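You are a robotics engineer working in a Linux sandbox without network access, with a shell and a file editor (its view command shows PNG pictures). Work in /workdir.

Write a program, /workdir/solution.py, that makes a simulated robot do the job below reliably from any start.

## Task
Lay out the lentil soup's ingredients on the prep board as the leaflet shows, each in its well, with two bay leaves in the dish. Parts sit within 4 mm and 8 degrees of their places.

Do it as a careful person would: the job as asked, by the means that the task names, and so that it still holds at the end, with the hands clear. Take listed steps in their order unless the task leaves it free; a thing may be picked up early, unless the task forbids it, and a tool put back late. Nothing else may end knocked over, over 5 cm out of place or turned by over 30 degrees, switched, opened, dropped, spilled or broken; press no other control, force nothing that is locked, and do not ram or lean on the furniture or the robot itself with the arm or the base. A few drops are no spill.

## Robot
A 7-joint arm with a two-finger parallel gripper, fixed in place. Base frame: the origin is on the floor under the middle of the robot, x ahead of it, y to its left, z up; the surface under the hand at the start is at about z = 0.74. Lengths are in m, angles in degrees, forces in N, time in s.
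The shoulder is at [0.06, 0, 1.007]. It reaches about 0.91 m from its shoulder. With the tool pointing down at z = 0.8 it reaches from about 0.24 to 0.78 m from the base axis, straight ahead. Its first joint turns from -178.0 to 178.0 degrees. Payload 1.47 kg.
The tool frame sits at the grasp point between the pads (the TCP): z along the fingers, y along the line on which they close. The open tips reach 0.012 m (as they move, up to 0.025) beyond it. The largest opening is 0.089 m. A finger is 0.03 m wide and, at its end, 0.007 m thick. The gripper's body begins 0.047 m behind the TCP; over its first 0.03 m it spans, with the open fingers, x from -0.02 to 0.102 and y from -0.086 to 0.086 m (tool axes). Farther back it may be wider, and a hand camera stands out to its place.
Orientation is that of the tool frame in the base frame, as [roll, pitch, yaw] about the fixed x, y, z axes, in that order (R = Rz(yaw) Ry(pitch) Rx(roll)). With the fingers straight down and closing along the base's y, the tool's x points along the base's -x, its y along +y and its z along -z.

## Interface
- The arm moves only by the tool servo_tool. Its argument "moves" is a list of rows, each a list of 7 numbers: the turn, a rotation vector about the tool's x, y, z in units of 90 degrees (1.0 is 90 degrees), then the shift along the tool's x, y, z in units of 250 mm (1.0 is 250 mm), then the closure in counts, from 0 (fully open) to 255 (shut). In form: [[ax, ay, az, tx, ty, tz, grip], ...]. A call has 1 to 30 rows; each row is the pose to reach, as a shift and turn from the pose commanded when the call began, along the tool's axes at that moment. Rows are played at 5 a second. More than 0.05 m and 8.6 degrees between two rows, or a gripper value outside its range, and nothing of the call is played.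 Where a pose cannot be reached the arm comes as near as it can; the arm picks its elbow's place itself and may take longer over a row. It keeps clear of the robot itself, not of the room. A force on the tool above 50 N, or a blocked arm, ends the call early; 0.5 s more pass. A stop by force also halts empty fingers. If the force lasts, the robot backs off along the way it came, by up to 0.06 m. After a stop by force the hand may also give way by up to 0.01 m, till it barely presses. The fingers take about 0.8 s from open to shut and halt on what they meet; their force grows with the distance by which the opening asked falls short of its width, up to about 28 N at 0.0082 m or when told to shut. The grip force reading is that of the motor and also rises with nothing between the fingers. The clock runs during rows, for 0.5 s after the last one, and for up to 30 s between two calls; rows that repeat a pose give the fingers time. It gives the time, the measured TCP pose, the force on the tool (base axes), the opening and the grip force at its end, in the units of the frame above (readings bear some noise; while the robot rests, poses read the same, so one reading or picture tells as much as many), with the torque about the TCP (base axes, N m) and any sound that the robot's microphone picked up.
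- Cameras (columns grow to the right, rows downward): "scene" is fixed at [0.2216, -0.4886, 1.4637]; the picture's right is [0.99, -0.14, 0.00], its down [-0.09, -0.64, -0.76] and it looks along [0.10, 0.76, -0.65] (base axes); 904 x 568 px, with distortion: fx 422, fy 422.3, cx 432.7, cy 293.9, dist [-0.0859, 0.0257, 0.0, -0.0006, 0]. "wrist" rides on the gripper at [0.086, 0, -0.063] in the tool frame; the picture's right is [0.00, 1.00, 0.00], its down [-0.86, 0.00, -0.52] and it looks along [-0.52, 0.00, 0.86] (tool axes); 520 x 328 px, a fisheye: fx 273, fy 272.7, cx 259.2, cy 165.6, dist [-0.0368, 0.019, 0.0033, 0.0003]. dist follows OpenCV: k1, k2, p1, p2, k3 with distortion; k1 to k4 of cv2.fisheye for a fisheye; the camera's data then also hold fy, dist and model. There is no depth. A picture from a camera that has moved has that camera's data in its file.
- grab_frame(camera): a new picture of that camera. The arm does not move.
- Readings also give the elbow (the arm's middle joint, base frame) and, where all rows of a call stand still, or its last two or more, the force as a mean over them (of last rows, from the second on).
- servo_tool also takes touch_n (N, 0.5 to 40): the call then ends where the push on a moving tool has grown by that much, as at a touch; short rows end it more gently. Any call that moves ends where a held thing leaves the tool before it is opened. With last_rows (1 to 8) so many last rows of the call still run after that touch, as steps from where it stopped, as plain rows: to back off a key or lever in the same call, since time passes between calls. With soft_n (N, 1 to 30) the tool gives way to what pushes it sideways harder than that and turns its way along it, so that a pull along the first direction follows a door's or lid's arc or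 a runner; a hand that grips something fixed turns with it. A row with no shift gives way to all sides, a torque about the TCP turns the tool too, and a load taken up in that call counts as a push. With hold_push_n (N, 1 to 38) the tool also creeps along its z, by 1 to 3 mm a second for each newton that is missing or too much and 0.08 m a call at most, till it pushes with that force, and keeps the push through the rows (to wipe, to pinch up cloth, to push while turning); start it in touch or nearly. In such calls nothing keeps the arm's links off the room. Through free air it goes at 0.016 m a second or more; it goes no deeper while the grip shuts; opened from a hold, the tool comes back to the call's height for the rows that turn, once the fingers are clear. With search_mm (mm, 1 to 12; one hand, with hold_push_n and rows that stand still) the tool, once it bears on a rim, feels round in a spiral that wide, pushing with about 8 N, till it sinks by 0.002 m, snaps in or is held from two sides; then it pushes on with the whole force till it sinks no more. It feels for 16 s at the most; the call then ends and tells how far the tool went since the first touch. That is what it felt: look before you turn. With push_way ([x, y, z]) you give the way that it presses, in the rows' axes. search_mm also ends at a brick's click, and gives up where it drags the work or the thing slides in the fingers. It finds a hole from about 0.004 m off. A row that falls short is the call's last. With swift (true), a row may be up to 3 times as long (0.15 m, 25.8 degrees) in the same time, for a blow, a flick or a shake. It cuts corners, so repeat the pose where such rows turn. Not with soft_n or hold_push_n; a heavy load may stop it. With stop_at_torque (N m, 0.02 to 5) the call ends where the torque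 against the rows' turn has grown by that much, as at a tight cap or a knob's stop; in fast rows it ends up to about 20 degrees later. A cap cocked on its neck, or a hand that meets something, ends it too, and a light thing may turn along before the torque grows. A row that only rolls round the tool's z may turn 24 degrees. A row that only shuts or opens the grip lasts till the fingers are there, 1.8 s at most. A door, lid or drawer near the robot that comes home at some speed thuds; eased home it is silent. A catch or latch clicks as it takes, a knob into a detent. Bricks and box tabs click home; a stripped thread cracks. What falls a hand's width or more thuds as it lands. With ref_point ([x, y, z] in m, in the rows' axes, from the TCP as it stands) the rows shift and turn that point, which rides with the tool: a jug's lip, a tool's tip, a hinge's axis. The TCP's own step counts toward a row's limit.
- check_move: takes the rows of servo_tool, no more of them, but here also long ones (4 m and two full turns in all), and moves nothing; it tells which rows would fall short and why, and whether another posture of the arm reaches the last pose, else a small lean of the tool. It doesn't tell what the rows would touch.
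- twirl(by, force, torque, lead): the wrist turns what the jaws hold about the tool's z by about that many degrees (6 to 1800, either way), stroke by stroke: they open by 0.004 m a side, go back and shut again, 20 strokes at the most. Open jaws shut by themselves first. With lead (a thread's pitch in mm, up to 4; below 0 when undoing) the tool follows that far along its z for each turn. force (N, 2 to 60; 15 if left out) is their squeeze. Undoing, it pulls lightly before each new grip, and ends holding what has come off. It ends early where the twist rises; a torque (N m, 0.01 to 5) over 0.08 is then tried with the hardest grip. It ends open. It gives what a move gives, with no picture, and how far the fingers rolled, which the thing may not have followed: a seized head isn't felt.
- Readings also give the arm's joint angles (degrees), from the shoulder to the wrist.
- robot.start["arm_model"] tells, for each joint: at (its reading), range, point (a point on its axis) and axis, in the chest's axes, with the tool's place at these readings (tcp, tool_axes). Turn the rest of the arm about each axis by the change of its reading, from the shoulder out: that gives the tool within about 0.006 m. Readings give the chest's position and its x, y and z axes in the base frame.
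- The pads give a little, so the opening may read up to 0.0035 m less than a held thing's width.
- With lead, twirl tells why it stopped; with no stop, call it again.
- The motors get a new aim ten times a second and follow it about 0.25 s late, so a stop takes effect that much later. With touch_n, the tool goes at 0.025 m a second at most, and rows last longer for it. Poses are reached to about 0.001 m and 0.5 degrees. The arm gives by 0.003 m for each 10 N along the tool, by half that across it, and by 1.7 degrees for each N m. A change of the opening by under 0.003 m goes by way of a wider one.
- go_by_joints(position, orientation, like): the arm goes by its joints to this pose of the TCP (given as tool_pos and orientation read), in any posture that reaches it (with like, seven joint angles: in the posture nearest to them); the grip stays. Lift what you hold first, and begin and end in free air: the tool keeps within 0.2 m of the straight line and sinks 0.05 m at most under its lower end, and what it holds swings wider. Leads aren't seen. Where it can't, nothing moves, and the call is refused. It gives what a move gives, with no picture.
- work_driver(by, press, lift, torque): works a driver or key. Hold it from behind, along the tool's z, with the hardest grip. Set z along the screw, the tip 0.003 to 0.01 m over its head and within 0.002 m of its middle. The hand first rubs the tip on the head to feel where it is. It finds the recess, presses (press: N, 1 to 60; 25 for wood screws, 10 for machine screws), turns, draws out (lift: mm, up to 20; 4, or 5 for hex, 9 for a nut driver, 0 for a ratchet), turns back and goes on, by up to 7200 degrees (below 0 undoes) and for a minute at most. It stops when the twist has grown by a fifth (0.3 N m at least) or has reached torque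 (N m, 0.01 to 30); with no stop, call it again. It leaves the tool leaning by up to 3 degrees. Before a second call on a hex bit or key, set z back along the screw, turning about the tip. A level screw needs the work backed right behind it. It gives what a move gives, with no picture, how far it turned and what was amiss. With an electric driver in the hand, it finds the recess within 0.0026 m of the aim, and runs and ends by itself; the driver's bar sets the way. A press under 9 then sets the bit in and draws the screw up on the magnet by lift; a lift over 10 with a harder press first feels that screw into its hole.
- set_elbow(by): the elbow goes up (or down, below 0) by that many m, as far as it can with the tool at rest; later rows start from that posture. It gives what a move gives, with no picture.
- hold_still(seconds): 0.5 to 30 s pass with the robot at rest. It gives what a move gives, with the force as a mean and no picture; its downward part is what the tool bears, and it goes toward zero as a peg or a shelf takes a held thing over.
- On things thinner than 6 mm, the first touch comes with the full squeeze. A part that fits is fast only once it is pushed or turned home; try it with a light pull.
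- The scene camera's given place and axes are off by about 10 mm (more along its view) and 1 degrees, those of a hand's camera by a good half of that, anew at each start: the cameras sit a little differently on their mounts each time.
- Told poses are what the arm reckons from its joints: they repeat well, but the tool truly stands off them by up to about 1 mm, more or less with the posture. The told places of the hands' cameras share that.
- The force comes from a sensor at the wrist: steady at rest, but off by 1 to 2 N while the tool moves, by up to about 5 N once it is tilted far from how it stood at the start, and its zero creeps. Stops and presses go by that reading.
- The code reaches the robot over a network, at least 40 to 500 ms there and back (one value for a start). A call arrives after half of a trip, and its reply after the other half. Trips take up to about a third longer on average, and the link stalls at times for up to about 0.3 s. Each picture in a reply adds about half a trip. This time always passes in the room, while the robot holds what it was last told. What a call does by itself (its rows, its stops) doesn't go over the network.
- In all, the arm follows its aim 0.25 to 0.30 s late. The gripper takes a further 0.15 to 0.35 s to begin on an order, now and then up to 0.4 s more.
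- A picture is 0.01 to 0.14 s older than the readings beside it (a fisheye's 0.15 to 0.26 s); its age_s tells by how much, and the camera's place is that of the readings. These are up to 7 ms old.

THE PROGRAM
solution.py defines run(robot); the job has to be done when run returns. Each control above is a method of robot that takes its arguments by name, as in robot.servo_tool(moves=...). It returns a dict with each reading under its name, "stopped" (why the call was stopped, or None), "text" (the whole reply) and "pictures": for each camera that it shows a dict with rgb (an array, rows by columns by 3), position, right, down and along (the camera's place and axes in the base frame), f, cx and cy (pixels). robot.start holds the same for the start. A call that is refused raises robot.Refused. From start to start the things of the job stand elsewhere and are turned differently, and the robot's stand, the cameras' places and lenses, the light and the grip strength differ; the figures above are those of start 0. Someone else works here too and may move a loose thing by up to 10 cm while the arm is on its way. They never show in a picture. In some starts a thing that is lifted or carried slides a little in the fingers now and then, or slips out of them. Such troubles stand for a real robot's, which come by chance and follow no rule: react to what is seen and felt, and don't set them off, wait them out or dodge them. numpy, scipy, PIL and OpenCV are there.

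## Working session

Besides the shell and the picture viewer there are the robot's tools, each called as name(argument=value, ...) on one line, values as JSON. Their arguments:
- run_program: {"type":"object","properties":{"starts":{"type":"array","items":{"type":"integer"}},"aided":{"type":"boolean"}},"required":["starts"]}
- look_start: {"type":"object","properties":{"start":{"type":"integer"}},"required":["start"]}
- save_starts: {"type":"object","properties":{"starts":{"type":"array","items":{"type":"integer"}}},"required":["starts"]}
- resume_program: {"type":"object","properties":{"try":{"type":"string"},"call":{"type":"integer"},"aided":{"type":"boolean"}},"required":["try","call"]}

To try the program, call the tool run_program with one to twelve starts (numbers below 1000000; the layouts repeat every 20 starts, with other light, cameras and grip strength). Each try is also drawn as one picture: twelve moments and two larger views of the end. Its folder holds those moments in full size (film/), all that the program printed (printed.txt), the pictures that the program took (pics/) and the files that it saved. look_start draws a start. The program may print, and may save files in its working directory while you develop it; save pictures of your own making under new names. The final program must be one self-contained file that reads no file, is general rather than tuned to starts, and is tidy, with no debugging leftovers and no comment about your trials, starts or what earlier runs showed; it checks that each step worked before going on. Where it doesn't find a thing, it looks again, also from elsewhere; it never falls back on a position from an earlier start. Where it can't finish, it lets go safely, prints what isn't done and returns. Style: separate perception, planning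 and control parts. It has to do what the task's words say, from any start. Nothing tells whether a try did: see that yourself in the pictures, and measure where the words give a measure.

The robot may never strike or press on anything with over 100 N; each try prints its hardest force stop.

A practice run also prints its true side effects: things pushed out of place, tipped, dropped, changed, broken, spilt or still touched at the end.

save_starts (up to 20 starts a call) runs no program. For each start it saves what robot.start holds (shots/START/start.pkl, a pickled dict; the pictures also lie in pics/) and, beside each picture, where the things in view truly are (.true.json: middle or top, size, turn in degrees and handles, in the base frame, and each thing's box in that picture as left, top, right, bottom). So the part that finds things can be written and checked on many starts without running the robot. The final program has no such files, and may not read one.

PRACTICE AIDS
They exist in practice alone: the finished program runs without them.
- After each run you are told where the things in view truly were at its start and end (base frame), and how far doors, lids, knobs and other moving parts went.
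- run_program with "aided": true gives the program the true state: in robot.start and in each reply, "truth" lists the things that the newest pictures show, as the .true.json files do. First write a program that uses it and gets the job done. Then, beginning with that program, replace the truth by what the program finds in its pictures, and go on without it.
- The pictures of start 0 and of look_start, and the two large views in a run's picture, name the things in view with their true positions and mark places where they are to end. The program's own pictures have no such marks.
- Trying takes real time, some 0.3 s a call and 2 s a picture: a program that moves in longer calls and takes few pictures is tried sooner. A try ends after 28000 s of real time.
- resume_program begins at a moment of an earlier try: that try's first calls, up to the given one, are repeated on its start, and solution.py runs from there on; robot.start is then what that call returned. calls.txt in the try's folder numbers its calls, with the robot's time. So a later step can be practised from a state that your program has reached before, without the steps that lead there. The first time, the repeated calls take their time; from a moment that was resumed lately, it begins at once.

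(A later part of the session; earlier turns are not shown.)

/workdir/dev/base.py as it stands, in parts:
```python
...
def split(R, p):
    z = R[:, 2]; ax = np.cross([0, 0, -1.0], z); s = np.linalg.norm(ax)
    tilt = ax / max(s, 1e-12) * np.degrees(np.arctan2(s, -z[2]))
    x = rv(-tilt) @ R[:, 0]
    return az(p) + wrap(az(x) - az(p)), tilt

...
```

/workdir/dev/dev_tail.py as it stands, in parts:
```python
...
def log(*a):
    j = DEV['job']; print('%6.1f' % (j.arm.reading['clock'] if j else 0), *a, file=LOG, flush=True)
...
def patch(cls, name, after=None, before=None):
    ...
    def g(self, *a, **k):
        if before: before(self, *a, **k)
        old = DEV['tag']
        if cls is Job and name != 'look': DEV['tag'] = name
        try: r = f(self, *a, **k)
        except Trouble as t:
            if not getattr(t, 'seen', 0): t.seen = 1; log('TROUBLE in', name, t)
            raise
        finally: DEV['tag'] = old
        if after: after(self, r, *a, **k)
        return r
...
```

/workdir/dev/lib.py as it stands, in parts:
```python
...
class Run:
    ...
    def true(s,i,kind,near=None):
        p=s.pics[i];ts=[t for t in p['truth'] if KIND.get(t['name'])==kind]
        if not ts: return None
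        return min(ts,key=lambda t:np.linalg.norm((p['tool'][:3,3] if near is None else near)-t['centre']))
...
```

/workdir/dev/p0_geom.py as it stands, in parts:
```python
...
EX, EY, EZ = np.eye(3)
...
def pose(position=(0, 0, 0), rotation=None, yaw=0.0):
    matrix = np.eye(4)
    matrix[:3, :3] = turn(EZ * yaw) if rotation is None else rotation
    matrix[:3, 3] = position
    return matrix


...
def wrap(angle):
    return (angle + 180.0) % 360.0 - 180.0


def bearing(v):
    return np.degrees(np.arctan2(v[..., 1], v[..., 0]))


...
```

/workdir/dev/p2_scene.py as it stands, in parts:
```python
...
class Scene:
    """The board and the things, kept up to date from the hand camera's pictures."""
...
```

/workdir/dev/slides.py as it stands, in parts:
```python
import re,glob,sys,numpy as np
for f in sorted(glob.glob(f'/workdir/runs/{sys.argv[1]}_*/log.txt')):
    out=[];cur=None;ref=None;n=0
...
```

run_program(starts=[20,21,22,23,24,25,26,27,28,29,30,31], aided=true)

```text
start 20: the program ran to its end; ended at 699 s after 293 calls; force stops 0; side effects: none; picture: runs/013_start20/film.png
truly, at the start (base frame, m): prep board middle [0.528, 0.222, 0.762], turned -45.0 degrees; sausage link middle [0.199, 0.452, 0.766], turned 41.0 degrees; squash quarter middle [0.415, 0.491, 0.772], turned -37.0 degrees; baby potato middle [0.218, 0.374, 0.772], turned 25.0 degrees; baby potato middle [0.293, 0.334, 0.772], turned 60.0 degrees; pearl onion middle [0.323, 0.568, 0.778], turned -25.0 degrees; salad tomato middle [0.323, 0.434, 0.774], turned -45.0 degrees; lentil jar middle [0.786, 0.119, 0.795], turned -45.0 degrees; oregano tin middle [0.829, -0.036, 0.771], turned -45.0 degrees; cumin tin middle [0.712, 0.059, 0.771], turned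 -45.0 degrees; coriander tin middle [0.853, 0.059, 0.771], turned -45.0 degrees; herb dish middle [0.643, -0.034, 0.766], turned -45.0 degrees; fresh bay leaf middle [0.708, -0.121, 0.787], turned -50.0 degrees; fresh bay leaf middle [0.736, -0.149, 0.787], turned -50.0 degrees
truly, at the end (base frame, m): prep board middle [0.528, 0.222, 0.762], turned -45.0 degrees; sausage link middle [0.4, 0.236, 0.774], turned -45.0 degrees; squash quarter middle [0.488, 0.146, 0.78], turned -46.0 degrees; baby potato middle [0.538, 0.221, 0.78], turned -41.0 degrees; baby potato middle [0.594, 0.178, 0.78], turned -43.0 degrees; pearl onion middle [0.432, 0.317, 0.786], turned -25.0 degrees; salad tomato middle [0.484, 0.267, 0.782], turned -45.0 degrees; lentil jar middle [0.49, 0.375, 0.803], turned -47.0 degrees; oregano tin middle [0.55, 0.316, 0.779], turned -45.0 degrees; cumin tin middle [0.603, 0.262, 0.779], turned -45.0 degrees; coriander tin middle [0.657, 0.209, 0.779], turned -45.0 degrees; herb dish middle [0.568, 0.083, 0.774], turned -46.0 degrees; fresh bay leaf middle [0.576, 0.089, 0.766], turned -45.0 degrees; fresh bay leaf middle [0.561, 0.074, 0.766], turned -44.0 degrees; slate board middle [0.528, 0.222, 0.759], turned -45.0 degrees; paprika tin middle [0.772, 0.013, 0.771], turned -45.0 degrees
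All parts are in their places.

start 21: the program ran to its end; ended at 847 s after 317 calls; force stops 0; side effects: none; picture: runs/013_start21/film.png
truly, at the start (base frame, m): prep board middle [0.528, 0.222, 0.762], turned -45.0 degrees; sausage link middle [0.199, 0.452, 0.766], turned 41.0 degrees; squash quarter middle [0.415, 0.491, 0.772], turned -37.0 degrees; baby potato middle [0.219, 0.374, 0.772], turned 25.0 degrees; baby potato middle [0.293, 0.334, 0.772], turned 60.0 degrees; pearl onion middle [0.323, 0.568, 0.778], turned -25.0 degrees; salad tomato middle [0.323, 0.434, 0.774], turned -45.0 degrees; lentil jar middle [0.786, 0.119, 0.795], turned -45.0 degrees; oregano tin middle [0.829, -0.036, 0.771], turned -45.0 degrees; cumin tin middle [0.712, 0.059, 0.771], turned -45.0 degrees; coriander tin middle [0.853, 0.059, 0.771], turned -45.0 degrees; herb dish middle [0.643, -0.034, 0.766], turned -45.0 degrees; fresh bay leaf middle [0.708, -0.121, 0.787], turned -50.0 degrees; fresh bay leaf middle [0.736, -0.15, 0.787], turned -50.0 degrees; slate board middle [0.528, 0.222, 0.759], turned -45.0 degrees; recipe leaflet middle [0.72, 0.458, 0.873], turned -44.0 degrees
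truly, at the end (base frame, m): prep board middle [0.528, 0.222, 0.762], turned -45.0 degrees; sausage link middle [0.4, 0.236, 0.774], turned -45.0 degrees; squash quarter middle [0.488, 0.144, 0.78], turned -46.0 degrees; baby potato middle [0.539, 0.22, 0.78], turned -45.0 degrees; baby potato middle [0.596, 0.178, 0.78], turned -45.0 degrees; pearl onion middle [0.433, 0.317, 0.786], turned -24.0 degrees; salad tomato middle [0.485, 0.266, 0.782], turned -45.0 degrees; lentil jar middle [0.49, 0.375, 0.803], turned -35.0 degrees; oregano tin middle [0.55, 0.316, 0.779], turned -45.0 degrees; cumin tin middle [0.604, 0.262, 0.779], turned -45.0 degrees; coriander tin middle [0.656, 0.209, 0.779], turned -45.0 degrees; herb dish middle [0.568, 0.083, 0.774], turned -44.0 degrees; fresh bay leaf middle [0.577, 0.091, 0.766], turned -47.0 degrees; fresh bay leaf middle [0.561, 0.074, 0.766], turned -43.0 degrees; slate board middle [0.528, 0.222, 0.759], turned -45.0 degrees; recipe leaflet middle [0.72, 0.458, 0.873], turned -44.0 degrees
All parts are in their places.

start 22: the program ran to its end; ended at 31 s after 11 calls; force stops 0; side effects: none; picture: runs/013_start22/film.png
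truly, at the start (base frame, m): prep board middle [0.539, 0.221, 0.762], turned -44.0 degrees; sausage link middle [0.207, 0.446, 0.766], turned 42.0 degrees; squash quarter middle [0.422, 0.488, 0.772], turned -36.0 degrees; baby potato middle [0.227, 0.368, 0.772], turned 26.0 degrees; baby potato middle [0.302, 0.329, 0.772], turned 61.0 degrees; pearl onion middle [0.329, 0.564, 0.778], turned -24.0 degrees; salad tomato middle [0.331, 0.43, 0.774], turned -44.0 degrees; lentil jar middle [0.799, 0.122, 0.795], turned -44.0 degrees; oregano tin middle [0.843, -0.033, 0.771], turned -44.0 degrees; cumin tin middle [0.725, 0.061, 0.771], turned -44.0 degrees; coriander tin middle [0.867, 0.063, 0.771], turned -44.0 degrees; herb dish middle [0.657, -0.034, 0.766], turned -44.0 degrees; fresh bay leaf middle [0.724, -0.12, 0.787], turned -49.0 degrees; fresh bay leaf middle [0.752, -0.148, 0.787], turned -49.0 degrees; slate board middle [0.539, 0.221, 0.759], turned -44.0 degrees
truly, at the end (base frame, m): prep board middle [0.539, 0.221, 0.762], turned -44.0 degrees; sausage link middle [0.207, 0.446, 0.766], turned 42.0 degrees; squash quarter middle [0.422, 0.488, 0.772], turned -36.0 degrees; baby potato middle [0.227, 0.368, 0.772], turned 26.0 degrees; baby potato middle [0.302, 0.329, 0.772], turned 61.0 degrees; pearl onion middle [0.329, 0.564, 0.778], turned -24.0 degrees; salad tomato middle [0.331, 0.43, 0.774], turned -44.0 degrees; lentil jar middle [0.799, 0.122, 0.795], turned -44.0 degrees; oregano tin middle [0.843, -0.033, 0.771], turned -44.0 degrees; cumin tin middle [0.725, 0.061, 0.771], turned -44.0 degrees; coriander tin middle [0.867, 0.063, 0.771], turned -44.0 degrees; herb dish middle [0.657, -0.034, 0.766], turned -44.0 degrees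; fresh bay leaf middle [0.724, -0.12, 0.787], turned -49.0 degrees; fresh bay leaf middle [0.752, -0.148, 0.787], turned -49.0 degrees; slate board middle [0.539, 0.221, 0.759], turned -44.0 degrees
Not done: the arm fell short

start 23: the program ran to its end; ended at 729 s after 289 calls; force stops 0; side effects: none; picture: runs/013_start23/film.png
truly, at the start (base frame, m): prep board middle [0.528, 0.222, 0.762], turned -45.0 degrees; sausage link middle [0.199, 0.452, 0.766], turned 41.0 degrees; squash quarter middle [0.415, 0.491, 0.772], turned -37.0 degrees; baby potato middle [0.219, 0.374, 0.772], turned 25.0 degrees; baby potato middle [0.293, 0.334, 0.772], turned 60.0 degrees; pearl onion middle [0.323, 0.568, 0.778], turned -25.0 degrees; salad tomato middle [0.323, 0.434, 0.774], turned -45.0 degrees; lentil jar middle [0.786, 0.119, 0.795], turned -45.0 degrees; oregano tin middle [0.829, -0.036, 0.771], turned -45.0 degrees; cumin tin middle [0.712, 0.059, 0.771], turned -45.0 degrees; coriander tin middle [0.853, 0.059, 0.771], turned -45.0 degrees; herb dish middle [0.643, -0.034, 0.766], turned -45.0 degrees; fresh bay leaf middle [0.708, -0.121, 0.787], turned -50.0 degrees; fresh bay leaf middle [0.736, -0.15, 0.787], turned -50.0 degrees; slate board middle [0.528, 0.222, 0.759], turned -45.0 degrees; paprika tin middle [0.772, 0.013, 0.771], turned -45.0 degrees
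truly, at the end (base frame, m): prep board middle [0.528, 0.222, 0.762], turned -45.0 degrees; sausage link middle [0.401, 0.235, 0.774], turned -45.0 degrees; squash quarter middle [0.491, 0.143, 0.78], turned -45.0 degrees; baby potato middle [0.538, 0.221, 0.78], turned -43.0 degrees; baby potato middle [0.594, 0.179, 0.78], turned -43.0 degrees; pearl onion middle [0.433, 0.318, 0.786], turned -25.0 degrees; salad tomato middle [0.484, 0.266, 0.782], turned -45.0 degrees; lentil jar middle [0.491, 0.375, 0.803], turned -45.0 degrees; oregano tin middle [0.551, 0.315, 0.779], turned -45.0 degrees; cumin tin middle [0.604, 0.263, 0.779], turned -46.0 degrees; coriander tin middle [0.657, 0.209, 0.779], turned -45.0 degrees; herb dish middle [0.568, 0.082, 0.774], turned -44.0 degrees; fresh bay leaf middle [0.578, 0.089, 0.766], turned -46.0 degrees; fresh bay leaf middle [0.562, 0.074, 0.766], turned -42.0 degrees; slate board middle [0.528, 0.222, 0.759], turned -45.0 degrees; recipe leaflet middle [0.706, 0.481, 0.873], turned -44.0 degrees
All parts are in their places.

start 24: the program ran to its end; ended at 751 s after 287 calls; force stops 0; side effects: none; picture: runs/013_start24/film.png
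truly, at the start (base frame, m): prep board middle [0.528, 0.222, 0.762], turned -45.0 degrees; sausage link middle [0.199, 0.452, 0.766], turned 41.0 degrees; squash quarter middle [0.415, 0.491, 0.772], turned -37.0 degrees; baby potato middle [0.219, 0.374, 0.772], turned 25.0 degrees; baby potato middle [0.293, 0.334, 0.772], turned 60.0 degrees; pearl onion middle [0.323, 0.568, 0.778], turned -25.0 degrees; salad tomato middle [0.323, 0.434, 0.774], turned -45.0 degrees; lentil jar middle [0.786, 0.119, 0.795], turned -45.0 degrees; oregano tin middle [0.829, -0.036, 0.771], turned -45.0 degrees; cumin tin middle [0.712, 0.059, 0.771], turned -45.0 degrees; coriander tin middle [0.853, 0.059, 0.771], turned -45.0 degrees; herb dish middle [0.643, -0.034, 0.766], turned -45.0 degrees; fresh bay leaf middle [0.708, -0.121, 0.787], turned -50.0 degrees; fresh bay leaf middle [0.736, -0.15, 0.787], turned -50.0 degrees; slate board middle [0.528, 0.222, 0.759], turned -45.0 degrees; paprika tin middle [0.772, 0.013, 0.771], turned -45.0 degrees
truly, at the end (base frame, m): prep board middle [0.528, 0.222, 0.762], turned -45.0 degrees; sausage link middle [0.4, 0.234, 0.774], turned -45.0 degrees; squash quarter middle [0.488, 0.145, 0.78], turned -45.0 degrees; baby potato middle [0.538, 0.222, 0.78], turned -45.0 degrees; baby potato middle [0.595, 0.178, 0.78], turned -45.0 degrees; pearl onion middle [0.433, 0.317, 0.786], turned -25.0 degrees; salad tomato middle [0.485, 0.267, 0.782], turned -44.0 degrees; lentil jar middle [0.491, 0.375, 0.803], turned -45.0 degrees; oregano tin middle [0.551, 0.316, 0.779], turned -45.0 degrees; cumin tin middle [0.604, 0.262, 0.779], turned -46.0 degrees; coriander tin middle [0.658, 0.209, 0.779], turned -45.0 degrees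; herb dish middle [0.568, 0.082, 0.774], turned -45.0 degrees; fresh bay leaf middle [0.578, 0.089, 0.766], turned -45.0 degrees; fresh bay leaf middle [0.562, 0.073, 0.766], turned -43.0 degrees; slate board middle [0.528, 0.222, 0.759], turned -45.0 degrees; recipe leaflet middle [0.753, 0.425, 0.873], turned -46.0 degrees
All parts are in their places.

start 25: the program ran to its end; ended at 962 s after 408 calls; force stops 0; side effects: none; picture: runs/013_start25/film.png
truly, at the start (base frame, m): prep board middle [0.532, 0.224, 0.762], turned -45.0 degrees; sausage link middle [0.204, 0.455, 0.766], turned 41.0 degrees; squash quarter middle [0.42, 0.493, 0.772], turned -37.0 degrees; baby potato middle [0.223, 0.377, 0.772], turned 25.0 degrees; baby potato middle [0.298, 0.337, 0.772], turned 60.0 degrees; pearl onion middle [0.328, 0.571, 0.778], turned -25.0 degrees; salad tomato middle [0.328, 0.437, 0.774], turned -45.0 degrees; lentil jar middle [0.79, 0.121, 0.795], turned -45.0 degrees; oregano tin middle [0.833, -0.034, 0.771], turned -45.0 degrees; cumin tin middle [0.716, 0.061, 0.771], turned -45.0 degrees; coriander tin middle [0.857, 0.061, 0.771], turned -45.0 degrees; herb dish middle [0.647, -0.032, 0.766], turned -45.0 degrees; fresh bay leaf middle [0.712, -0.119, 0.787], turned -50.0 degrees; fresh bay leaf middle [0.74, -0.147, 0.787], turned -50.0 degrees; slate board middle [0.532, 0.224, 0.759], turned -45.0 degrees
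truly, at the end (base frame, m): prep board middle [0.532, 0.224, 0.762], turned -45.0 degrees; sausage link middle [0.406, 0.238, 0.774], turned -45.0 degrees; squash quarter middle [0.493, 0.147, 0.78], turned -47.0 degrees; baby potato middle [0.541, 0.222, 0.78], turned -42.0 degrees; baby potato middle [0.599, 0.182, 0.78], turned -45.0 degrees; pearl onion middle [0.436, 0.319, 0.786], turned -25.0 degrees; salad tomato middle [0.489, 0.27, 0.782], turned -45.0 degrees; lentil jar middle [0.496, 0.378, 0.803], turned -45.0 degrees; oregano tin middle [0.556, 0.318, 0.779], turned -48.0 degrees; cumin tin middle [0.608, 0.265, 0.779], turned -46.0 degrees; coriander tin middle [0.661, 0.211, 0.779], turned -44.0 degrees; herb dish middle [0.573, 0.085, 0.774], turned -45.0 degrees; fresh bay leaf middle [0.578, 0.095, 0.766], turned -43.0 degrees; fresh bay leaf middle [0.566, 0.076, 0.766], turned -45.0 degrees; slate board middle [0.532, 0.224, 0.759], turned -45.0 degrees; recipe leaflet middle [0.754, 0.437, 0.873], turned -43.0 degrees
Not done: first leaf: it doesn't sit right

start 26: the program ran to its end; ended at 712 s after 294 calls; force stops 0; side effects: none; picture: runs/013_start26/film.png
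truly, at the start (base frame, m): prep board middle [0.528, 0.222, 0.762], turned -45.0 degrees; sausage link middle [0.199, 0.452, 0.766], turned 41.0 degrees; squash quarter middle [0.415, 0.491, 0.772], turned -37.0 degrees; baby potato middle [0.219, 0.374, 0.772], turned 25.0 degrees; baby potato middle [0.293, 0.334, 0.772], turned 60.0 degrees; pearl onion middle [0.323, 0.568, 0.778], turned -25.0 degrees; salad tomato middle [0.323, 0.434, 0.774], turned -45.0 degrees; lentil jar middle [0.786, 0.119, 0.795], turned -45.0 degrees; oregano tin middle [0.829, -0.036, 0.771], turned -45.0 degrees; cumin tin middle [0.712, 0.059, 0.771], turned -45.0 degrees; coriander tin middle [0.853, 0.059, 0.771], turned -45.0 degrees; herb dish middle [0.643, -0.034, 0.766], turned -45.0 degrees; fresh bay leaf middle [0.708, -0.121, 0.787], turned -50.0 degrees; fresh bay leaf middle [0.736, -0.15, 0.787], turned -50.0 degrees; slate board middle [0.528, 0.222, 0.759], turned -45.0 degrees; paprika tin middle [0.772, 0.013, 0.771], turned -45.0 degrees
truly, at the end (base frame, m): prep board middle [0.528, 0.222, 0.762], turned -45.0 degrees; sausage link middle [0.4, 0.234, 0.774], turned -45.0 degrees; squash quarter middle [0.488, 0.145, 0.78], turned -45.0 degrees; baby potato middle [0.539, 0.221, 0.78], turned -45.0 degrees; baby potato middle [0.595, 0.178, 0.78], turned -46.0 degrees; pearl onion middle [0.434, 0.318, 0.786], turned -24.0 degrees; salad tomato middle [0.484, 0.266, 0.782], turned -44.0 degrees; lentil jar middle [0.491, 0.375, 0.803], turned -45.0 degrees; oregano tin middle [0.551, 0.315, 0.779], turned -45.0 degrees; cumin tin middle [0.605, 0.262, 0.779], turned -45.0 degrees; coriander tin middle [0.657, 0.209, 0.779], turned -44.0 degrees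; herb dish middle [0.568, 0.082, 0.774], turned -46.0 degrees; fresh bay leaf middle [0.577, 0.088, 0.766], turned -46.0 degrees; fresh bay leaf middle [0.56, 0.075, 0.766], turned -44.0 degrees; slate board middle [0.528, 0.222, 0.759], turned -45.0 degrees; recipe leaflet middle [0.789, 0.393, 0.873], turned -46.0 degrees
All parts are in their places.

start 27: the program ran to its end; ended at 2138 s after 1118 calls; force stops 0; side effects: none; picture: runs/013_start27/film.png
truly, at the start (base frame, m): prep board middle [0.536, 0.229, 0.762], turned -45.0 degrees; sausage link middle [0.206, 0.456, 0.766], turned 41.0 degrees; squash quarter middle [0.421, 0.496, 0.772], turned -37.0 degrees; baby potato middle [0.226, 0.378, 0.772], turned 25.0 degrees; baby potato middle [0.3, 0.339, 0.772], turned 60.0 degrees; pearl onion middle [0.328, 0.573, 0.778], turned -25.0 degrees; salad tomato middle [0.33, 0.439, 0.774], turned -45.0 degrees; lentil jar middle [0.795, 0.128, 0.795], turned -45.0 degrees; oregano tin middle [0.839, -0.027, 0.771], turned -45.0 degrees; cumin tin middle [0.722, 0.067, 0.771], turned -45.0 degrees; coriander tin middle [0.863, 0.069, 0.771], turned -45.0 degrees; herb dish middle [0.653, -0.026, 0.766], turned -45.0 degrees; fresh bay leaf middle [0.719, -0.113, 0.787], turned -50.0 degrees; fresh bay leaf middle [0.748, -0.141, 0.787], turned -49.0 degrees; slate board middle [0.536, 0.229, 0.759], turned -45.0 degrees
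truly, at the end (base frame, m): prep board middle [0.535, 0.225, 0.762], turned -45.0 degrees; sausage link middle [0.409, 0.239, 0.774], turned -45.0 degrees; squash quarter middle [0.497, 0.152, 0.78], turned -44.0 degrees; baby potato middle [0.547, 0.229, 0.78], turned -44.0 degrees; baby potato middle [0.606, 0.185, 0.78], turned -46.0 degrees; pearl onion middle [0.442, 0.324, 0.786], turned -24.0 degrees; salad tomato middle [0.492, 0.272, 0.782], turned -38.0 degrees; lentil jar middle [0.498, 0.378, 0.803], turned -43.0 degrees; oregano tin middle [0.557, 0.319, 0.779], turned -44.0 degrees; cumin tin middle [0.61, 0.266, 0.779], turned -45.0 degrees; coriander tin middle [0.664, 0.213, 0.779], turned -44.0 degrees; herb dish middle [0.575, 0.086, 0.774], turned -46.0 degrees; fresh bay leaf middle [0.584, 0.097, 0.766], turned -41.0 degrees; fresh bay leaf middle [0.571, 0.079, 0.766], turned -44.0 degrees; slate board middle [0.537, 0.229, 0.759], turned -45.0 degrees; recipe leaflet middle [0.746, 0.441, 0.873], turned -44.0 degrees
Not done: second potato: it doesn't sit right; second leaf: it doesn't sit right

start 28: the program ran to its end; ended at 5151 s after 2465 calls; force stops 0; side effects: none; picture: runs/013_start28/film.png
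truly, at the start (base frame, m): prep board middle [0.528, 0.222, 0.762], turned -45.0 degrees; sausage link middle [0.199, 0.452, 0.766], turned 41.0 degrees; squash quarter middle [0.415, 0.491, 0.772], turned -37.0 degrees; baby potato middle [0.219, 0.374, 0.772], turned 25.0 degrees; baby potato middle [0.293, 0.334, 0.772], turned 60.0 degrees; pearl onion middle [0.323, 0.568, 0.778], turned -25.0 degrees; salad tomato middle [0.323, 0.434, 0.774], turned -45.0 degrees; lentil jar middle [0.786, 0.119, 0.795], turned -45.0 degrees; oregano tin middle [0.829, -0.036, 0.771], turned -45.0 degrees; cumin tin middle [0.712, 0.059, 0.771], turned -45.0 degrees; coriander tin middle [0.853, 0.059, 0.771], turned -45.0 degrees; herb dish middle [0.643, -0.034, 0.766], turned -45.0 degrees; fresh bay leaf middle [0.708, -0.121, 0.787], turned -50.0 degrees; fresh bay leaf middle [0.736, -0.15, 0.787], turned -50.0 degrees
truly, at the end (base frame, m): prep board middle [0.525, 0.226, 0.762], turned -45.0 degrees; sausage link middle [0.401, 0.234, 0.774], turned -46.0 degrees; squash quarter middle [0.49, 0.147, 0.78], turned -44.0 degrees; baby potato middle [0.537, 0.224, 0.78], turned -46.0 degrees; baby potato middle [0.595, 0.182, 0.78], turned -43.0 degrees; pearl onion middle [0.433, 0.318, 0.786], turned -22.0 degrees; salad tomato middle [0.483, 0.267, 0.782], turned -47.0 degrees; lentil jar middle [0.486, 0.38, 0.803], turned -45.0 degrees; oregano tin middle [0.548, 0.319, 0.779], turned -45.0 degrees; cumin tin middle [0.6, 0.267, 0.779], turned -44.0 degrees; coriander tin middle [0.655, 0.214, 0.779], turned -45.0 degrees; herb dish middle [0.566, 0.086, 0.777], turned -25.0 degrees; slate board middle [0.528, 0.222, 0.759], turned -45.0 degrees; recipe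 leaflet middle [0.759, 0.409, 0.873], turned -46.0 degrees; paprika tin middle [0.772, 0.013, 0.771], turned -45.0 degrees
Not done: dish: it doesn't sit right; first leaf: the arm fell short; second leaf: it isn't found

start 29: the program ran to its end; ended at 772 s after 346 calls; force stops 0; side effects: none; picture: runs/013_start29/film.png
truly, at the start (base frame, m): prep board middle [0.528, 0.222, 0.762], turned -45.0 degrees; sausage link middle [0.199, 0.452, 0.766], turned 41.0 degrees; squash quarter middle [0.415, 0.491, 0.772], turned -37.0 degrees; baby potato middle [0.219, 0.374, 0.772], turned 25.0 degrees; baby potato middle [0.293, 0.334, 0.772], turned 60.0 degrees; pearl onion middle [0.323, 0.568, 0.778], turned -25.0 degrees; salad tomato middle [0.323, 0.434, 0.774], turned -45.0 degrees; lentil jar middle [0.786, 0.119, 0.795], turned -45.0 degrees; oregano tin middle [0.829, -0.036, 0.771], turned -45.0 degrees; cumin tin middle [0.712, 0.059, 0.771], turned -45.0 degrees; coriander tin middle [0.853, 0.059, 0.771], turned -45.0 degrees; herb dish middle [0.643, -0.034, 0.766], turned -45.0 degrees; fresh bay leaf middle [0.708, -0.121, 0.787], turned -50.0 degrees; fresh bay leaf middle [0.736, -0.15, 0.787], turned -50.0 degrees; slate board middle [0.528, 0.222, 0.759], turned -45.0 degrees; paprika tin middle [0.772, 0.013, 0.771], turned -45.0 degrees
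truly, at the end (base frame, m): prep board middle [0.528, 0.222, 0.762], turned -45.0 degrees; sausage link middle [0.402, 0.235, 0.774], turned -44.0 degrees; squash quarter middle [0.488, 0.145, 0.78], turned -43.0 degrees; baby potato middle [0.537, 0.221, 0.78], turned -43.0 degrees; baby potato middle [0.595, 0.178, 0.78], turned -45.0 degrees; pearl onion middle [0.432, 0.318, 0.786], turned -25.0 degrees; salad tomato middle [0.484, 0.267, 0.782], turned -45.0 degrees; lentil jar middle [0.49, 0.375, 0.803], turned -45.0 degrees; oregano tin middle [0.55, 0.315, 0.779], turned -44.0 degrees; cumin tin middle [0.604, 0.262, 0.779], turned -46.0 degrees; coriander tin middle [0.656, 0.209, 0.779], turned -45.0 degrees; herb dish middle [0.568, 0.082, 0.774], turned -45.0 degrees; fresh bay leaf middle [0.577, 0.089, 0.766], turned -44.0 degrees; fresh bay leaf middle [0.561, 0.073, 0.766], turned -43.0 degrees; slate board middle [0.528, 0.222, 0.759], turned -45.0 degrees; recipe leaflet middle [0.732, 0.451, 0.873], turned -43.0 degrees
All parts are in their places.

start 30: the program ran to its end; ended at 1036 s after 428 calls; force stops 0; side effects: none; picture: runs/013_start30/film.png
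truly, at the start (base frame, m): prep board middle [0.538, 0.221, 0.762], turned -45.0 degrees; sausage link middle [0.208, 0.449, 0.766], turned 41.0 degrees; squash quarter middle [0.424, 0.489, 0.772], turned -37.0 degrees; baby potato middle [0.228, 0.371, 0.772], turned 25.0 degrees; baby potato middle [0.303, 0.332, 0.772], turned 60.0 degrees; pearl onion middle [0.331, 0.566, 0.778], turned -25.0 degrees; salad tomato middle [0.332, 0.432, 0.774], turned -45.0 degrees; lentil jar middle [0.797, 0.119, 0.795], turned -45.0 degrees; oregano tin middle [0.84, -0.036, 0.771], turned -45.0 degrees; cumin tin middle [0.723, 0.059, 0.771], turned -45.0 degrees; coriander tin middle [0.864, 0.06, 0.771], turned -45.0 degrees; herb dish middle [0.654, -0.035, 0.766], turned -45.0 degrees; fresh bay leaf middle [0.72, -0.121, 0.787], turned -50.0 degrees; fresh bay leaf middle [0.748, -0.15, 0.787], turned -49.0 degrees; slate board middle [0.538, 0.221, 0.759], turned -45.0 degrees; paprika tin middle [0.783, 0.013, 0.771], turned -45.0 degrees
truly, at the end (base frame, m): prep board middle [0.538, 0.221, 0.762], turned -45.0 degrees; sausage link middle [0.41, 0.233, 0.774], turned -45.0 degrees; squash quarter middle [0.5, 0.143, 0.78], turned -45.0 degrees; baby potato middle [0.549, 0.221, 0.78], turned -46.0 degrees; baby potato middle [0.604, 0.178, 0.78], turned -46.0 degrees; pearl onion middle [0.442, 0.316, 0.786], turned -25.0 degrees; salad tomato middle [0.495, 0.265, 0.782], turned -45.0 degrees; lentil jar middle [0.501, 0.375, 0.803], turned -47.0 degrees; oregano tin middle [0.56, 0.314, 0.779], turned -46.0 degrees; cumin tin middle [0.615, 0.261, 0.779], turned -45.0 degrees; coriander tin middle [0.667, 0.209, 0.779], turned -44.0 degrees; herb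 dish middle [0.58, 0.082, 0.774], turned -44.0 degrees; fresh bay leaf middle [0.589, 0.088, 0.766], turned -39.0 degrees; fresh bay leaf middle [0.573, 0.073, 0.766], turned -42.0 degrees; slate board middle [0.538, 0.221, 0.759], turned -45.0 degrees; recipe leaflet middle [0.768, 0.42, 0.873], turned -47.0 degrees
Not done: first leaf: it doesn't sit right

start 31: the program ran to its end; ended at 707 s after 284 calls; force stops 0; side effects: none; picture: runs/013_start31/film.png
truly, at the start (base frame, m): prep board middle [0.528, 0.222, 0.762], turned -45.0 degrees; sausage link middle [0.199, 0.452, 0.766], turned 41.0 degrees; squash quarter middle [0.415, 0.491, 0.772], turned -37.0 degrees; baby potato middle [0.219, 0.374, 0.772], turned 25.0 degrees; baby potato middle [0.293, 0.334, 0.772], turned 60.0 degrees; pearl onion middle [0.323, 0.568, 0.778], turned -25.0 degrees; salad tomato middle [0.323, 0.434, 0.774], turned -45.0 degrees; lentil jar middle [0.786, 0.119, 0.795], turned -45.0 degrees; oregano tin middle [0.829, -0.036, 0.771], turned -45.0 degrees; cumin tin middle [0.712, 0.059, 0.771], turned -45.0 degrees; coriander tin middle [0.853, 0.059, 0.771], turned -45.0 degrees; herb dish middle [0.643, -0.034, 0.766], turned -45.0 degrees; fresh bay leaf middle [0.708, -0.121, 0.787], turned -50.0 degrees; fresh bay leaf middle [0.736, -0.15, 0.787], turned -50.0 degrees; slate board middle [0.528, 0.222, 0.759], turned -45.0 degrees; paprika tin middle [0.772, 0.013, 0.771], turned -45.0 degrees
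truly, at the end (base frame, m): prep board middle [0.528, 0.222, 0.762], turned -45.0 degrees; sausage link middle [0.4, 0.234, 0.774], turned -46.0 degrees; squash quarter middle [0.488, 0.144, 0.78], turned -45.0 degrees; baby potato middle [0.537, 0.219, 0.78], turned -42.0 degrees; baby potato middle [0.594, 0.179, 0.78], turned -42.0 degrees; pearl onion middle [0.433, 0.318, 0.786], turned -25.0 degrees; salad tomato middle [0.485, 0.266, 0.782], turned -44.0 degrees; lentil jar middle [0.49, 0.375, 0.803], turned -46.0 degrees; oregano tin middle [0.551, 0.315, 0.779], turned -45.0 degrees; cumin tin middle [0.604, 0.262, 0.779], turned -46.0 degrees; coriander tin middle [0.657, 0.209, 0.779], turned -45.0 degrees; herb dish middle [0.568, 0.082, 0.774], turned -45.0 degrees; fresh bay leaf middle [0.577, 0.09, 0.766], turned -42.0 degrees; fresh bay leaf middle [0.561, 0.074, 0.766], turned -45.0 degrees; slate board middle [0.528, 0.222, 0.759], turned -45.0 degrees; recipe leaflet middle [0.705, 0.471, 0.873], turned -47.0 degrees
All parts are in their places.
```

```bash
cd /workdir/dev && cat > summ.py <<'E'
from lib import *
import re
for d in sorted(glob.glob(f'/workdir/runs/{sys.argv[1]}_*'),key=lambda d:int(d.split('start')[-1])):
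    L=open(d+'/log.txt').read().splitlines();cur='';ev=[];n=collections.Counter()
    for l in L:
        if ' == ' in l: cur=l.split('== ')[1]
        elif 'TROUBLE' in l: ev.append(cur+':'+l.split('TROUBLE in ')[1].replace('stopped in row','').split(';')[0][:44])
        elif 'GONE' in l or 'Error' in l or 'NO PLAN' in l: ev.append(cur+':'+l[7:].strip()[:40])
        elif 'search:' in l: ev.append(cur+':wriggle')
        elif ' grip ' in l and cur and float(l.split()[2])in(0,47.2,46.2,38.5,35.2,25.2): n[cur]+=1
    bad=[]
    try:
        r=Run(os.path.basename(d));T=r.pics[-1]['truth'];b=[t for t in T if t['name']=='prep board'][0];B=pose(np.array(b['centre'])+EZ*.01,yaw=b['yaw']);worst=[0,0]
        if abs(wrap(b['yaw']-bearing(r.board[:3,0])))<1: B[:3,:3]=r.board[:3,:3]
        for t in Scene().parts:
            g=B@t.goal;x=r.true(len(r.pics)-1,t.kind,g[:3,3])
            if x is None: bad.append(t.name+' unseen');continue
            e=np.linalg.norm((x['centre']-g[:3,3])[:2])*1000;y=0 if t.is_round else wrap(x['yaw']-bearing(B[:3,0]));ti=x['tilt']-5*(t.kind=='potato')-3*(t.kind=='leaf')
            worst=[max(worst[0],e),max(worst[1],abs(y),abs(ti))]
            if e>2.8 or abs(y)>5 or abs(ti)>4: bad.append('%s %.1fmm y%.0f t%d'%(t.name,e,y,x['tilt']))
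    except Exception as x: bad.append(repr(x)[:50]);worst=[0,0]
    c=collections.Counter(ev)
    print(d.split('/')[-1],L[-1].split()[0],'worst %.1f %.0f'%tuple(worst),bad,'| regrips',{k:v for k,v in n.items() if v>1},'|','; '.join(f'{k}'+(f' x{v}' if v>1 else '') for k,v in c.items())[:int(sys.argv[2]) if len(sys.argv)>2 else 420])
E
python3 summ.py 013
```

```text
013_start20 699.3 worst 1.4 11 ['sausage 1.2mm y0 t11'] | regrips {} | 
013_start21 846.3 worst 2.3 11 ['jar 0.6mm y10 t0', 'sausage 2.3mm y-0 t11'] | regrips {'jar': 2} | 
013_start22 30.9 worst 448.2 105 ['jar 391.6mm y0 t0', 'coriander 247.7mm y0 t0', 'cumin 230.0mm y0 t0', 'oregano 448.2mm y0 t0', 'tomato 232.9mm y0 t0', 'onion 273.5mm y0 t0', 'first potato 270.0mm y105 t5', 'second potato 339.5mm y105 t5', 'squash 353.7mm y8 t0', 'sausage 295.3mm y86 t0', 'dish 138.7mm y0 t0', 'first leaf 249.8mm y-5 t78', 'second leaf 245.7mm y-5 t78'] | regrips {} | :survey the arm fell short
013_start23 728.9 worst 2.4 11 ['sausage 1.9mm y-0 t11'] | regrips {} | 
013_start24 750.7 worst 2.6 2 [] | regrips {} | 
013_start25 961.1 worst 3.1 11 ['sausage 2.7mm y0 t11', 'first leaf 3.1mm y2 t3'] | regrips {} | first leaf:NO PLAN x15; first leaf:approach there is no way to hold it x15
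013_start26 711.6 worst 2.7 1 [] | regrips {} | 
013_start27 2138.0 worst 5.7 11 ['tomato 3.5mm y0 t0', 'onion 4.9mm y0 t0', 'first potato 5.7mm y1 t2', 'second potato 5.6mm y-1 t5', 'squash 4.3mm y1 t0', 'sausage 3.3mm y-0 t11', 'first leaf 3.3mm y4 t3', 'second leaf 2.9mm y1 t3'] | regrips {'jar': 2, 'cumin': 2, 'oregano': 7, 'tomato': 2, 'squash': 8, 'sausage': 4, 'dish': 5} | oregano:wriggle x12; oregano:set_down the arm fell short x5; squash:set_down it doesn't go into its place x5; dish:set_down it doesn't go into its place x3; dish:take something is in the way x3; dish:carry the arm fell short; jar:wriggle; cumin:wriggle; cumin:set_down the arm fell short; second potato:NO PLAN x8; second potato:approach there is no way to hold it x8; second leaf:NO PLAN x8; second leaf:approach there 
013_start28 5150.9 worst 7.4 11 ['tomato 3.4mm y0 t0', 'onion 4.9mm y0 t2', 'second potato 3.5mm y2 t14', 'squash 4.2mm y1 t0', 'sausage 6.6mm y-1 t11', 'first leaf 5.0mm y-6 t4', 'second leaf 7.4mm y3 t4'] | regrips {'jar': 4, 'coriander': 9, 'cumin': 10, 'oregano': 2, 'first potato': 4, 'second potato': 4, 'squash': 5, 'dish': 16} | jar:carry  5: the force on the tool changed by a; jar:find there is no place to look from x8; coriander:wriggle x9; coriander:set_down the arm fell short x6; cumin:wriggle x12; cumin:set_down the arm fell short x8; oregano:wriggle x2; oregano:set_down the arm fell short; oregano:find there is no place to look from x8; first potato:NO PLAN x2; first potato:approach there is no way to hold it x2; squash:set_down it doe
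013_start29 771.6 worst 2.7 11 ['sausage 2.7mm y1 t11'] | regrips {'squash': 2} | squash:carry  10: the held thing left the tool; squash:NO PLAN x5; squash:approach there is no way to hold it x5
013_start30 1035.6 worst 2.6 6 ['first leaf 2.6mm y6 t3'] | regrips {'tomato': 2, 'squash': 2} | first leaf:NO PLAN x15; first leaf:approach there is no way to hold it x15
013_start31 706.9 worst 1.9 3 [] | regrips {} | 
```

```bash
cd /workdir/runs && echo 27; grep -v residual 013_start27/log.txt | cut -c1-170 | sed -n '/== jar/,$p' | head -75 | grep -v "plan lean\|follow\|sits True\|  done"; echo 28;  grep -v residual 013_start28/log.txt | cut -c1-170 | sed -n '/== jar/,$p' | head -40
```

```text
27
  61.9 == jar
  72.2     feel short 0.1 F [0.3, 0.2, 0.4] w 0.076
  72.2     inhand #8 q0.73 [-0.1 -0.4 -0.2] [ 0. -0. -0.] (254.4 111.2 21.7 y1 t1) TRUE(254.6 110.4 22.9 y-0 t0)
  74.3     grip 0.0 -> 55.2 27.6 N
  92.8     inhand #9 q0.71 [ 0.3  0.  -0.9] [ 0. -0. -0.] (-135.0 81.0 59.3 y0 t1) TRUE(-135.1 80.4 58.7 y-0 t1)
  92.8     local board (-0.1 0.1 0.7 y0 t0)
  98.9     feel short 2.2 F [0.0, -0.1, -1.5] w 0.0552
 100.2     grip 65.2 -> 65.6 0.1 N
 108.9     examine #11 jar [0.68, 0.69, 0.68] (-134.8 82.2 30.8 y-2 t1) TRUE(-135.1 81.8 31.7 y-0 t0)
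 108.9 == coriander
 122.4     feel short 0.9 F [0.2, 0.2, 0.3] w 0.0596
 123.6     inhand #13 q0.67 [-0.3 -0.5 -0.1] [ 0. -0. -0.] (344.7 116.4 -1.4 y0 t0) TRUE(344.4 116.4 -1.2 y-0 t0)
 125.6     grip 0.0 -> 40.0 28.0 N
 138.3     inhand #14 q0.65 [ 0.4 -0.2 -0.3] [ 0. -0.  0.] (99.7 83.1 34.0 y-0 t0) TRUE(99.6 82.1 34.2 y1 t0)
 144.4     feel short 2.5 F [0.0, 0.2, 1.1] w 0.04
 145.6     grip 50.0 -> 49.6 0.1 N
 155.0     examine #16 coriander [0.66, 0.66, 0.65] (99.8 82.6 6.5 y0 t0) TRUE(100.3 82.9 7.2 y1 t0)
 155.0 == cumin
 164.8     feel short 0.3 F [0.2, 0.3, 0.1] w 0.0604
 164.8     inhand #18 q0.71 [ 0.5 -0.1  0.3] [0. 0. 0.] (244.2 16.6 -1.0 y-0 t0) TRUE(245.6 15.7 -1.2 y-0 t0)
 166.6     grip 0.0 -> 40.0 27.9 N
 179.6     inhand #19 q0.68 [-0.   0.1  0.6] [ 0.  0. -0.] (25.3 81.8 32.9 y0 t0) TRUE(26.1 81.1 32.3 y1 t0)
 185.5     feel short 2.5 F [0.2, 0.3, 0.3] w 0.04
 186.7     grip 50.0 -> 50.4 0.0 N
 195.9     examine #21 cumin [0.55, 0.54, 0.55] (25.0 81.4 7.1 y-1 t0) TRUE(25.3 81.8 7.3 y1 t0)
 195.9 == oregano
 206.9     feel short 0.3 F [0.4, 0.2, 0.5] w 0.0604
 206.9     inhand #23 q0.62 [-2.6  0.3  1.7] [-0. -2. -0.] (394.8 30.8 -3.9 y-0 t2) TRUE(394.9 31.3 -1.5 y-0 t0)
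 209.2     grip 0.0 -> 39.6 28.1 N
 233.6     inhand #24 q0.55 [-0.  -0.1  0.8] [-0.  0. -0.] (-50.6 81.9 33.5 y0 t0) TRUE(-50.3 81.4 33.5 y1 t0)
 233.6     local board (-0.4 0.4 0.6 y0 t0)
 238.4     feel short 11.1 F [0.3, -0.1, 0.4] w 0.0396
 247.5     search: .5, 100.7, -4.4, -133.3] | elbow: [0.2571, 0.0108, 1.2299] | joints allow a turn about the tool's z of: [360.0, -50.0] | the tool went since the first 
 249.1     grip 49.6 -> 49.6 0.0 N
 260.1     examine #26 oregano [0.55, 0.55, 0.55] (-47.5 74.4 7.1 y1 t0) TRUE(-47.5 74.4 7.5 y2 t0)
 260.1     local board (2.3 -3.0 1.2 y0 t0)
 260.1     sits False [8. 1.]
 267.2     feel short 0.2 F [0.0, 0.3, 0.3] w 0.0604
 267.2     inhand #28 q0.59 [ 0.7  0.3 -0.7] [-0.  0. -0.] (-46.5 74.9 7.6 y1 t1) TRUE(-47.5 74.4 7.5 y2 t0)
 269.4     grip 0.0 -> 39.6 28.2 N
 272.4     inhand #29 q0.71 [-0.3 -0.   0. ] [-0.  0.  0.] (-50.4 81.6 33.0 y0 t0) TRUE(-50.3 81.4 33.5 y1 t0)
 272.4     local board (1.4 -0.4 -0.8 y0 t0)
 279.0     feel short 15.0 F [-0.4, 0.2, 0.5] w 0.0396
 296.2     search: 8.5, 96.2, 6.7, 49.5, 43.8] | elbow: [0.2249, 0.1282, 1.2191] | joints allow a turn about the tool's z of: [160.0, -250.0] | the tool went since the fi
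 297.7 TROUBLE in set_down the arm fell short
 304.8     feel short 2.0 F [0.2, 0.1, 0.6] w 0.0396
 306.2     grip 60.0 -> 60.4 0.1 N
 315.8     examine #31 oregano [0.57, 0.56, 0.56] (-48.1 74.3 7.0 y1 t0) TRUE(-47.5 74.4 7.5 y2 t0)
 315.8     local board (2.2 -1.2 0.5 y0 t0)
 315.8     sits False [8.  1.4]
 324.3     feel short 0.3 F [0.1, 0.3, 0.2] w 0.06
28
  61.3 == jar
  61.3     plan lean 16/16 roll 36/8 tip 45.6 spare 0.042 target (-135.0 82.0 31.0 y0 t0)
  66.3     follow #7 jar 0.72 (255.3 109.5 22.0 y0 t0) TRUE(255.8 109.6 22.4 y-0 t0)
  66.3     plan lean 16/16 roll 37/8 tip 45.6 spare 0.042 target (-135.0 82.0 31.0 y0 t0)
  72.6     feel short 0.2 F [0.0, 0.4, 0.6] w 0.0759
  72.6     inhand #8 q0.77 [-0.   0.1 -0.4] [-0.  0. -0.] (255.4 109.5 22.3 y0 t0) TRUE(255.8 109.6 22.4 y-0 t0)
  74.7     grip 0.0 -> 56.1 27.9 N
  79.6     stop: stopped in row 5: the force on the tool changed by as much as was aske None {'touch_n': 5} F [0.0, -0.2, -1.9]
  79.6 TROUBLE in carry stopped in row 5: the force on the tool changed by as much as was asked; the commanded pose now lies on the row's line, as far along as the tool g
  87.2     feel short 29.6 F [0.0, -0.1, -1.7] w 0.0549
  88.6     grip 76.0 -> 76.5 0.1 N
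  92.0 TROUBLE in find there is no place to look from
  93.2     grip 86.5 -> 86.4 0.0 N
  96.7 TROUBLE in find there is no place to look from
  98.1     grip 88.8 -> 88.8 0.0 N
 101.1 TROUBLE in find there is no place to look from
 101.9     grip 88.8 -> 88.8 0.1 N
 102.9 TROUBLE in find there is no place to look from
 103.8     grip 88.8 -> 88.8 0.1 N
 104.8 TROUBLE in find there is no place to look from
 105.6     grip 88.8 -> 88.8 0.1 N
 106.7 TROUBLE in find there is no place to look from
 107.5     grip 88.8 -> 88.8 0.0 N
 108.5 TROUBLE in find there is no place to look from
 109.4     grip 88.8 -> 88.8 0.1 N
 110.5 TROUBLE in find there is no place to look from
 111.4     grip 88.8 -> 88.8 0.0 N
 112.4   FAILED there is no place to look from
 112.4 == coriander
 112.4     plan lean 24/24 roll -29/-43 tip 19.9 spare 0.018 target (100.0 82.0 7.0 y0 t0)
 115.6     follow #9 coriander 0.64 (344.6 114.4 -2.0 y0 t0) TRUE(345.6 114.5 -1.5 y-0 t0)
 115.6     plan lean 40/40 roll 52/38 tip 23.4 spare 0.020 target (100.0 82.0 7.0 y0 t0)
 119.5     follow #10 coriander 0.70 (344.5 114.6 -2.2 y0 t0) TRUE(345.6 114.5 -1.5 y-0 t0)
 119.5     plan lean 40/40 roll 52/38 tip 23.4 spare 0.021 target (100.0 82.0 7.0 y0 t0)
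 124.1     feel short 0.4 F [-0.1, 0.6, 0.2] w 0.06
 124.1     inhand #11 q0.69 [ 0.  -0.1 -0. ] [0. 0. 0.] (344.9 114.5 -2.5 y-0 t0) TRUE(345.6 114.5 -1.5 y-0 t0)
 126.2     grip 0.0 -> 39.6 27.6 N
 141.0     inhand #12 q0.60 [-0.4  0.1 -1. ] [ 0. -2.  0.] (99.8 79.9 33.2 y0 t2) TRUE(100.2 81.5 33.2 y1 t1)
 141.0     local board (-3.1 -1.8 0.6 y0 t0)
 145.6     feel short 12.9 F [0.3, 0.5, 0.4] w 0.0396
```

```bash
cd /workdir/runs && cat 013_start22/log.txt | cut -c1-200 | head -8; cut -c1-260 013_start22/calls.txt | tail -6; ls 013_start22; echo; grep -v "residual\|plan lean" 013_start29/log.txt | cut -c1-170 | sed -n '/== squash/,/== sausage/p'
```

```text
  19.7 board [0.5383 0.2204 0.7717] -44.1 cam [ 3.33  4.16  4.    0.61  0.07 -0.01] [82.      77.5     69.05078] True
  30.9 TROUBLE in survey the arm fell short
  30.9 END sausage link [-395.   -68.6   -5.9] 86 0
  30.9 END squash quarter [-2.698e+02  1.112e+02  2.000e-01] 8 0
  30.9 END baby potato [-3.263e+02 -1.106e+02  1.000e-01] 70 5
  30.9 END baby potato [-2.453e+02 -8.650e+01  2.000e-01] 105 5
  30.9 END pearl onion [-389.5  101.1    6.2] 20 0
  30.9 END salad tomato [-294.8    6.3    2.2] 0 0
6 14.8 s grab_frame
7 19.7 s servo_tool
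8 20.1 s grab_frame
9 24.5 s servo_tool
10 24.9 s grab_frame
11 30.9 s servo_tool
calls.txt
film
film.png
log.pkl
log.txt
pics
printed.txt
solution.py

 434.7 == squash
 440.2     follow #47 squash 0.64 (-270.3 110.4 0.1 y9 t1) TRUE(-270.9 110.5 1.9 y8 t0)
 444.7     feel short 0.6 F [0.2, -0.6, -0.7] w 0.058
 444.7     inhand #48 q0.60 [ 2.2 -0.1 -2.1] [-0. -3. -0.] (-271.9 109.8 2.4 y9 t4) TRUE(-270.9 110.5 1.9 y8 t0)
 446.3     grip 35.2 -> 38.0 5.3 N
 454.6     stop: stopped in row 10: the held thing left the tool; the commanded pose is None {'touch_n': 5} F [0.5, -0.7, -0.7]
 454.6 TROUBLE in carry stopped in row 10: the held thing left the tool; the commanded pose is now the measured one
 456.0     grip 58.0 -> 58.0 0.0 N
 464.6     examine #50 squash [0.52, 0.43, 0.36] (-216.3 -18.7 13.8 y12 t23) TRUE(-215.3 -19.5 11.6 y9 t18)
 464.6     local board (-0.1 -0.7 0.4 y-0 t0)
 464.6     sits False [251.5  25.5]
 464.6     NO PLAN
 464.6 TROUBLE in approach there is no way to hold it
 468.0     grip 88.8 -> 88.7 0.1 N
 476.6     examine #52 squash [0.65, 0.63, 0.37] (-216.3 -19.9 12.8 y10 t21) TRUE(-215.3 -19.5 11.6 y9 t18)
 476.6     local board (-0.2 -0.2 0.5 y0 t0)
 476.6     sits False [251.2  23.3]
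 476.6     NO PLAN
 476.6 TROUBLE in approach there is no way to hold it
 479.8     grip 88.8 -> 88.7 0.0 N
 488.9     examine #54 squash [0.7, 0.68, 0.35] (-216.1 -20.4 12.0 y10 t20) TRUE(-215.3 -19.5 11.6 y9 t18)
 488.9     local board (-0.2 -0.0 0.6 y0 t0)
 488.9     sits False [250.8  21.8]
 488.9     NO PLAN
 488.9 TROUBLE in approach there is no way to hold it
 492.1     grip 88.8 -> 88.7 0.0 N
 500.5     examine #56 squash [0.76, 0.73, 0.4] (-215.7 -21.1 11.1 y9 t19) TRUE(-215.3 -19.5 11.6 y9 t18)
 500.5     sits False [250.2  20.3]
 500.5     NO PLAN
 500.5 TROUBLE in approach there is no way to hold it
 503.6     grip 88.8 -> 88.7 0.0 N
 512.5     examine #58 squash [0.74, 0.74, 0.51] (-215.2 -20.8 11.3 y9 t18) TRUE(-215.3 -19.5 11.6 y9 t18)
 512.5     sits False [249.8  19.3]
 512.5     NO PLAN
 512.5 TROUBLE in approach there is no way to hold it
 515.6     grip 88.8 -> 88.7 0.1 N
 523.8     examine #60 squash [0.76, 0.75, 0.44] (-215.1 -21.0 11.3 y8 t17) TRUE(-215.3 -19.5 11.6 y9 t18)
 523.8     sits False [249.7  18.5]
 528.7     follow #61 squash 0.66 (-213.2 -19.3 8.9 y9 t16) TRUE(-215.3 -19.5 11.6 y9 t18)
 535.7     feel short 0.3 F [-0.3, -0.5, -0.7] w 0.058
 535.7     inhand #62 q0.51 [ 1.3 -0.8 -0.9] [-0. -2. -2.] (-214.7 -20.3 9.9 y11 t19) TRUE(-215.3 -19.5 11.6 y9 t18)
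 537.1     grip 35.2 -> 37.1 4.0 N
 550.6     inhand #63 q0.66 [ 1.5 -0.8 -1.9] [ 1. -1. -0.] (26.9 -82.6 36.6 y1 t1) TRUE(25.4 -82.4 38.1 y1 t2)
 550.6     local board (-0.5 0.9 0.1 y0 t0)
 556.5     feel short 2.6 F [-0.6, -1.1, -0.9] w 0.0371
 557.6     grip 47.1 -> 46.4 0.2 N
 567.0     examine #65 squash [0.6, 0.59, 0.59] (25.5 -83.0 8.2 y1 t1) TRUE(26.0 -81.6 9.1 y2 t0)
 567.0     local board (-0.4 0.5 0.3 y0 t0)
 567.0     sits True [1.8 1.1]
 567.0   done
 567.0 == sausage
```

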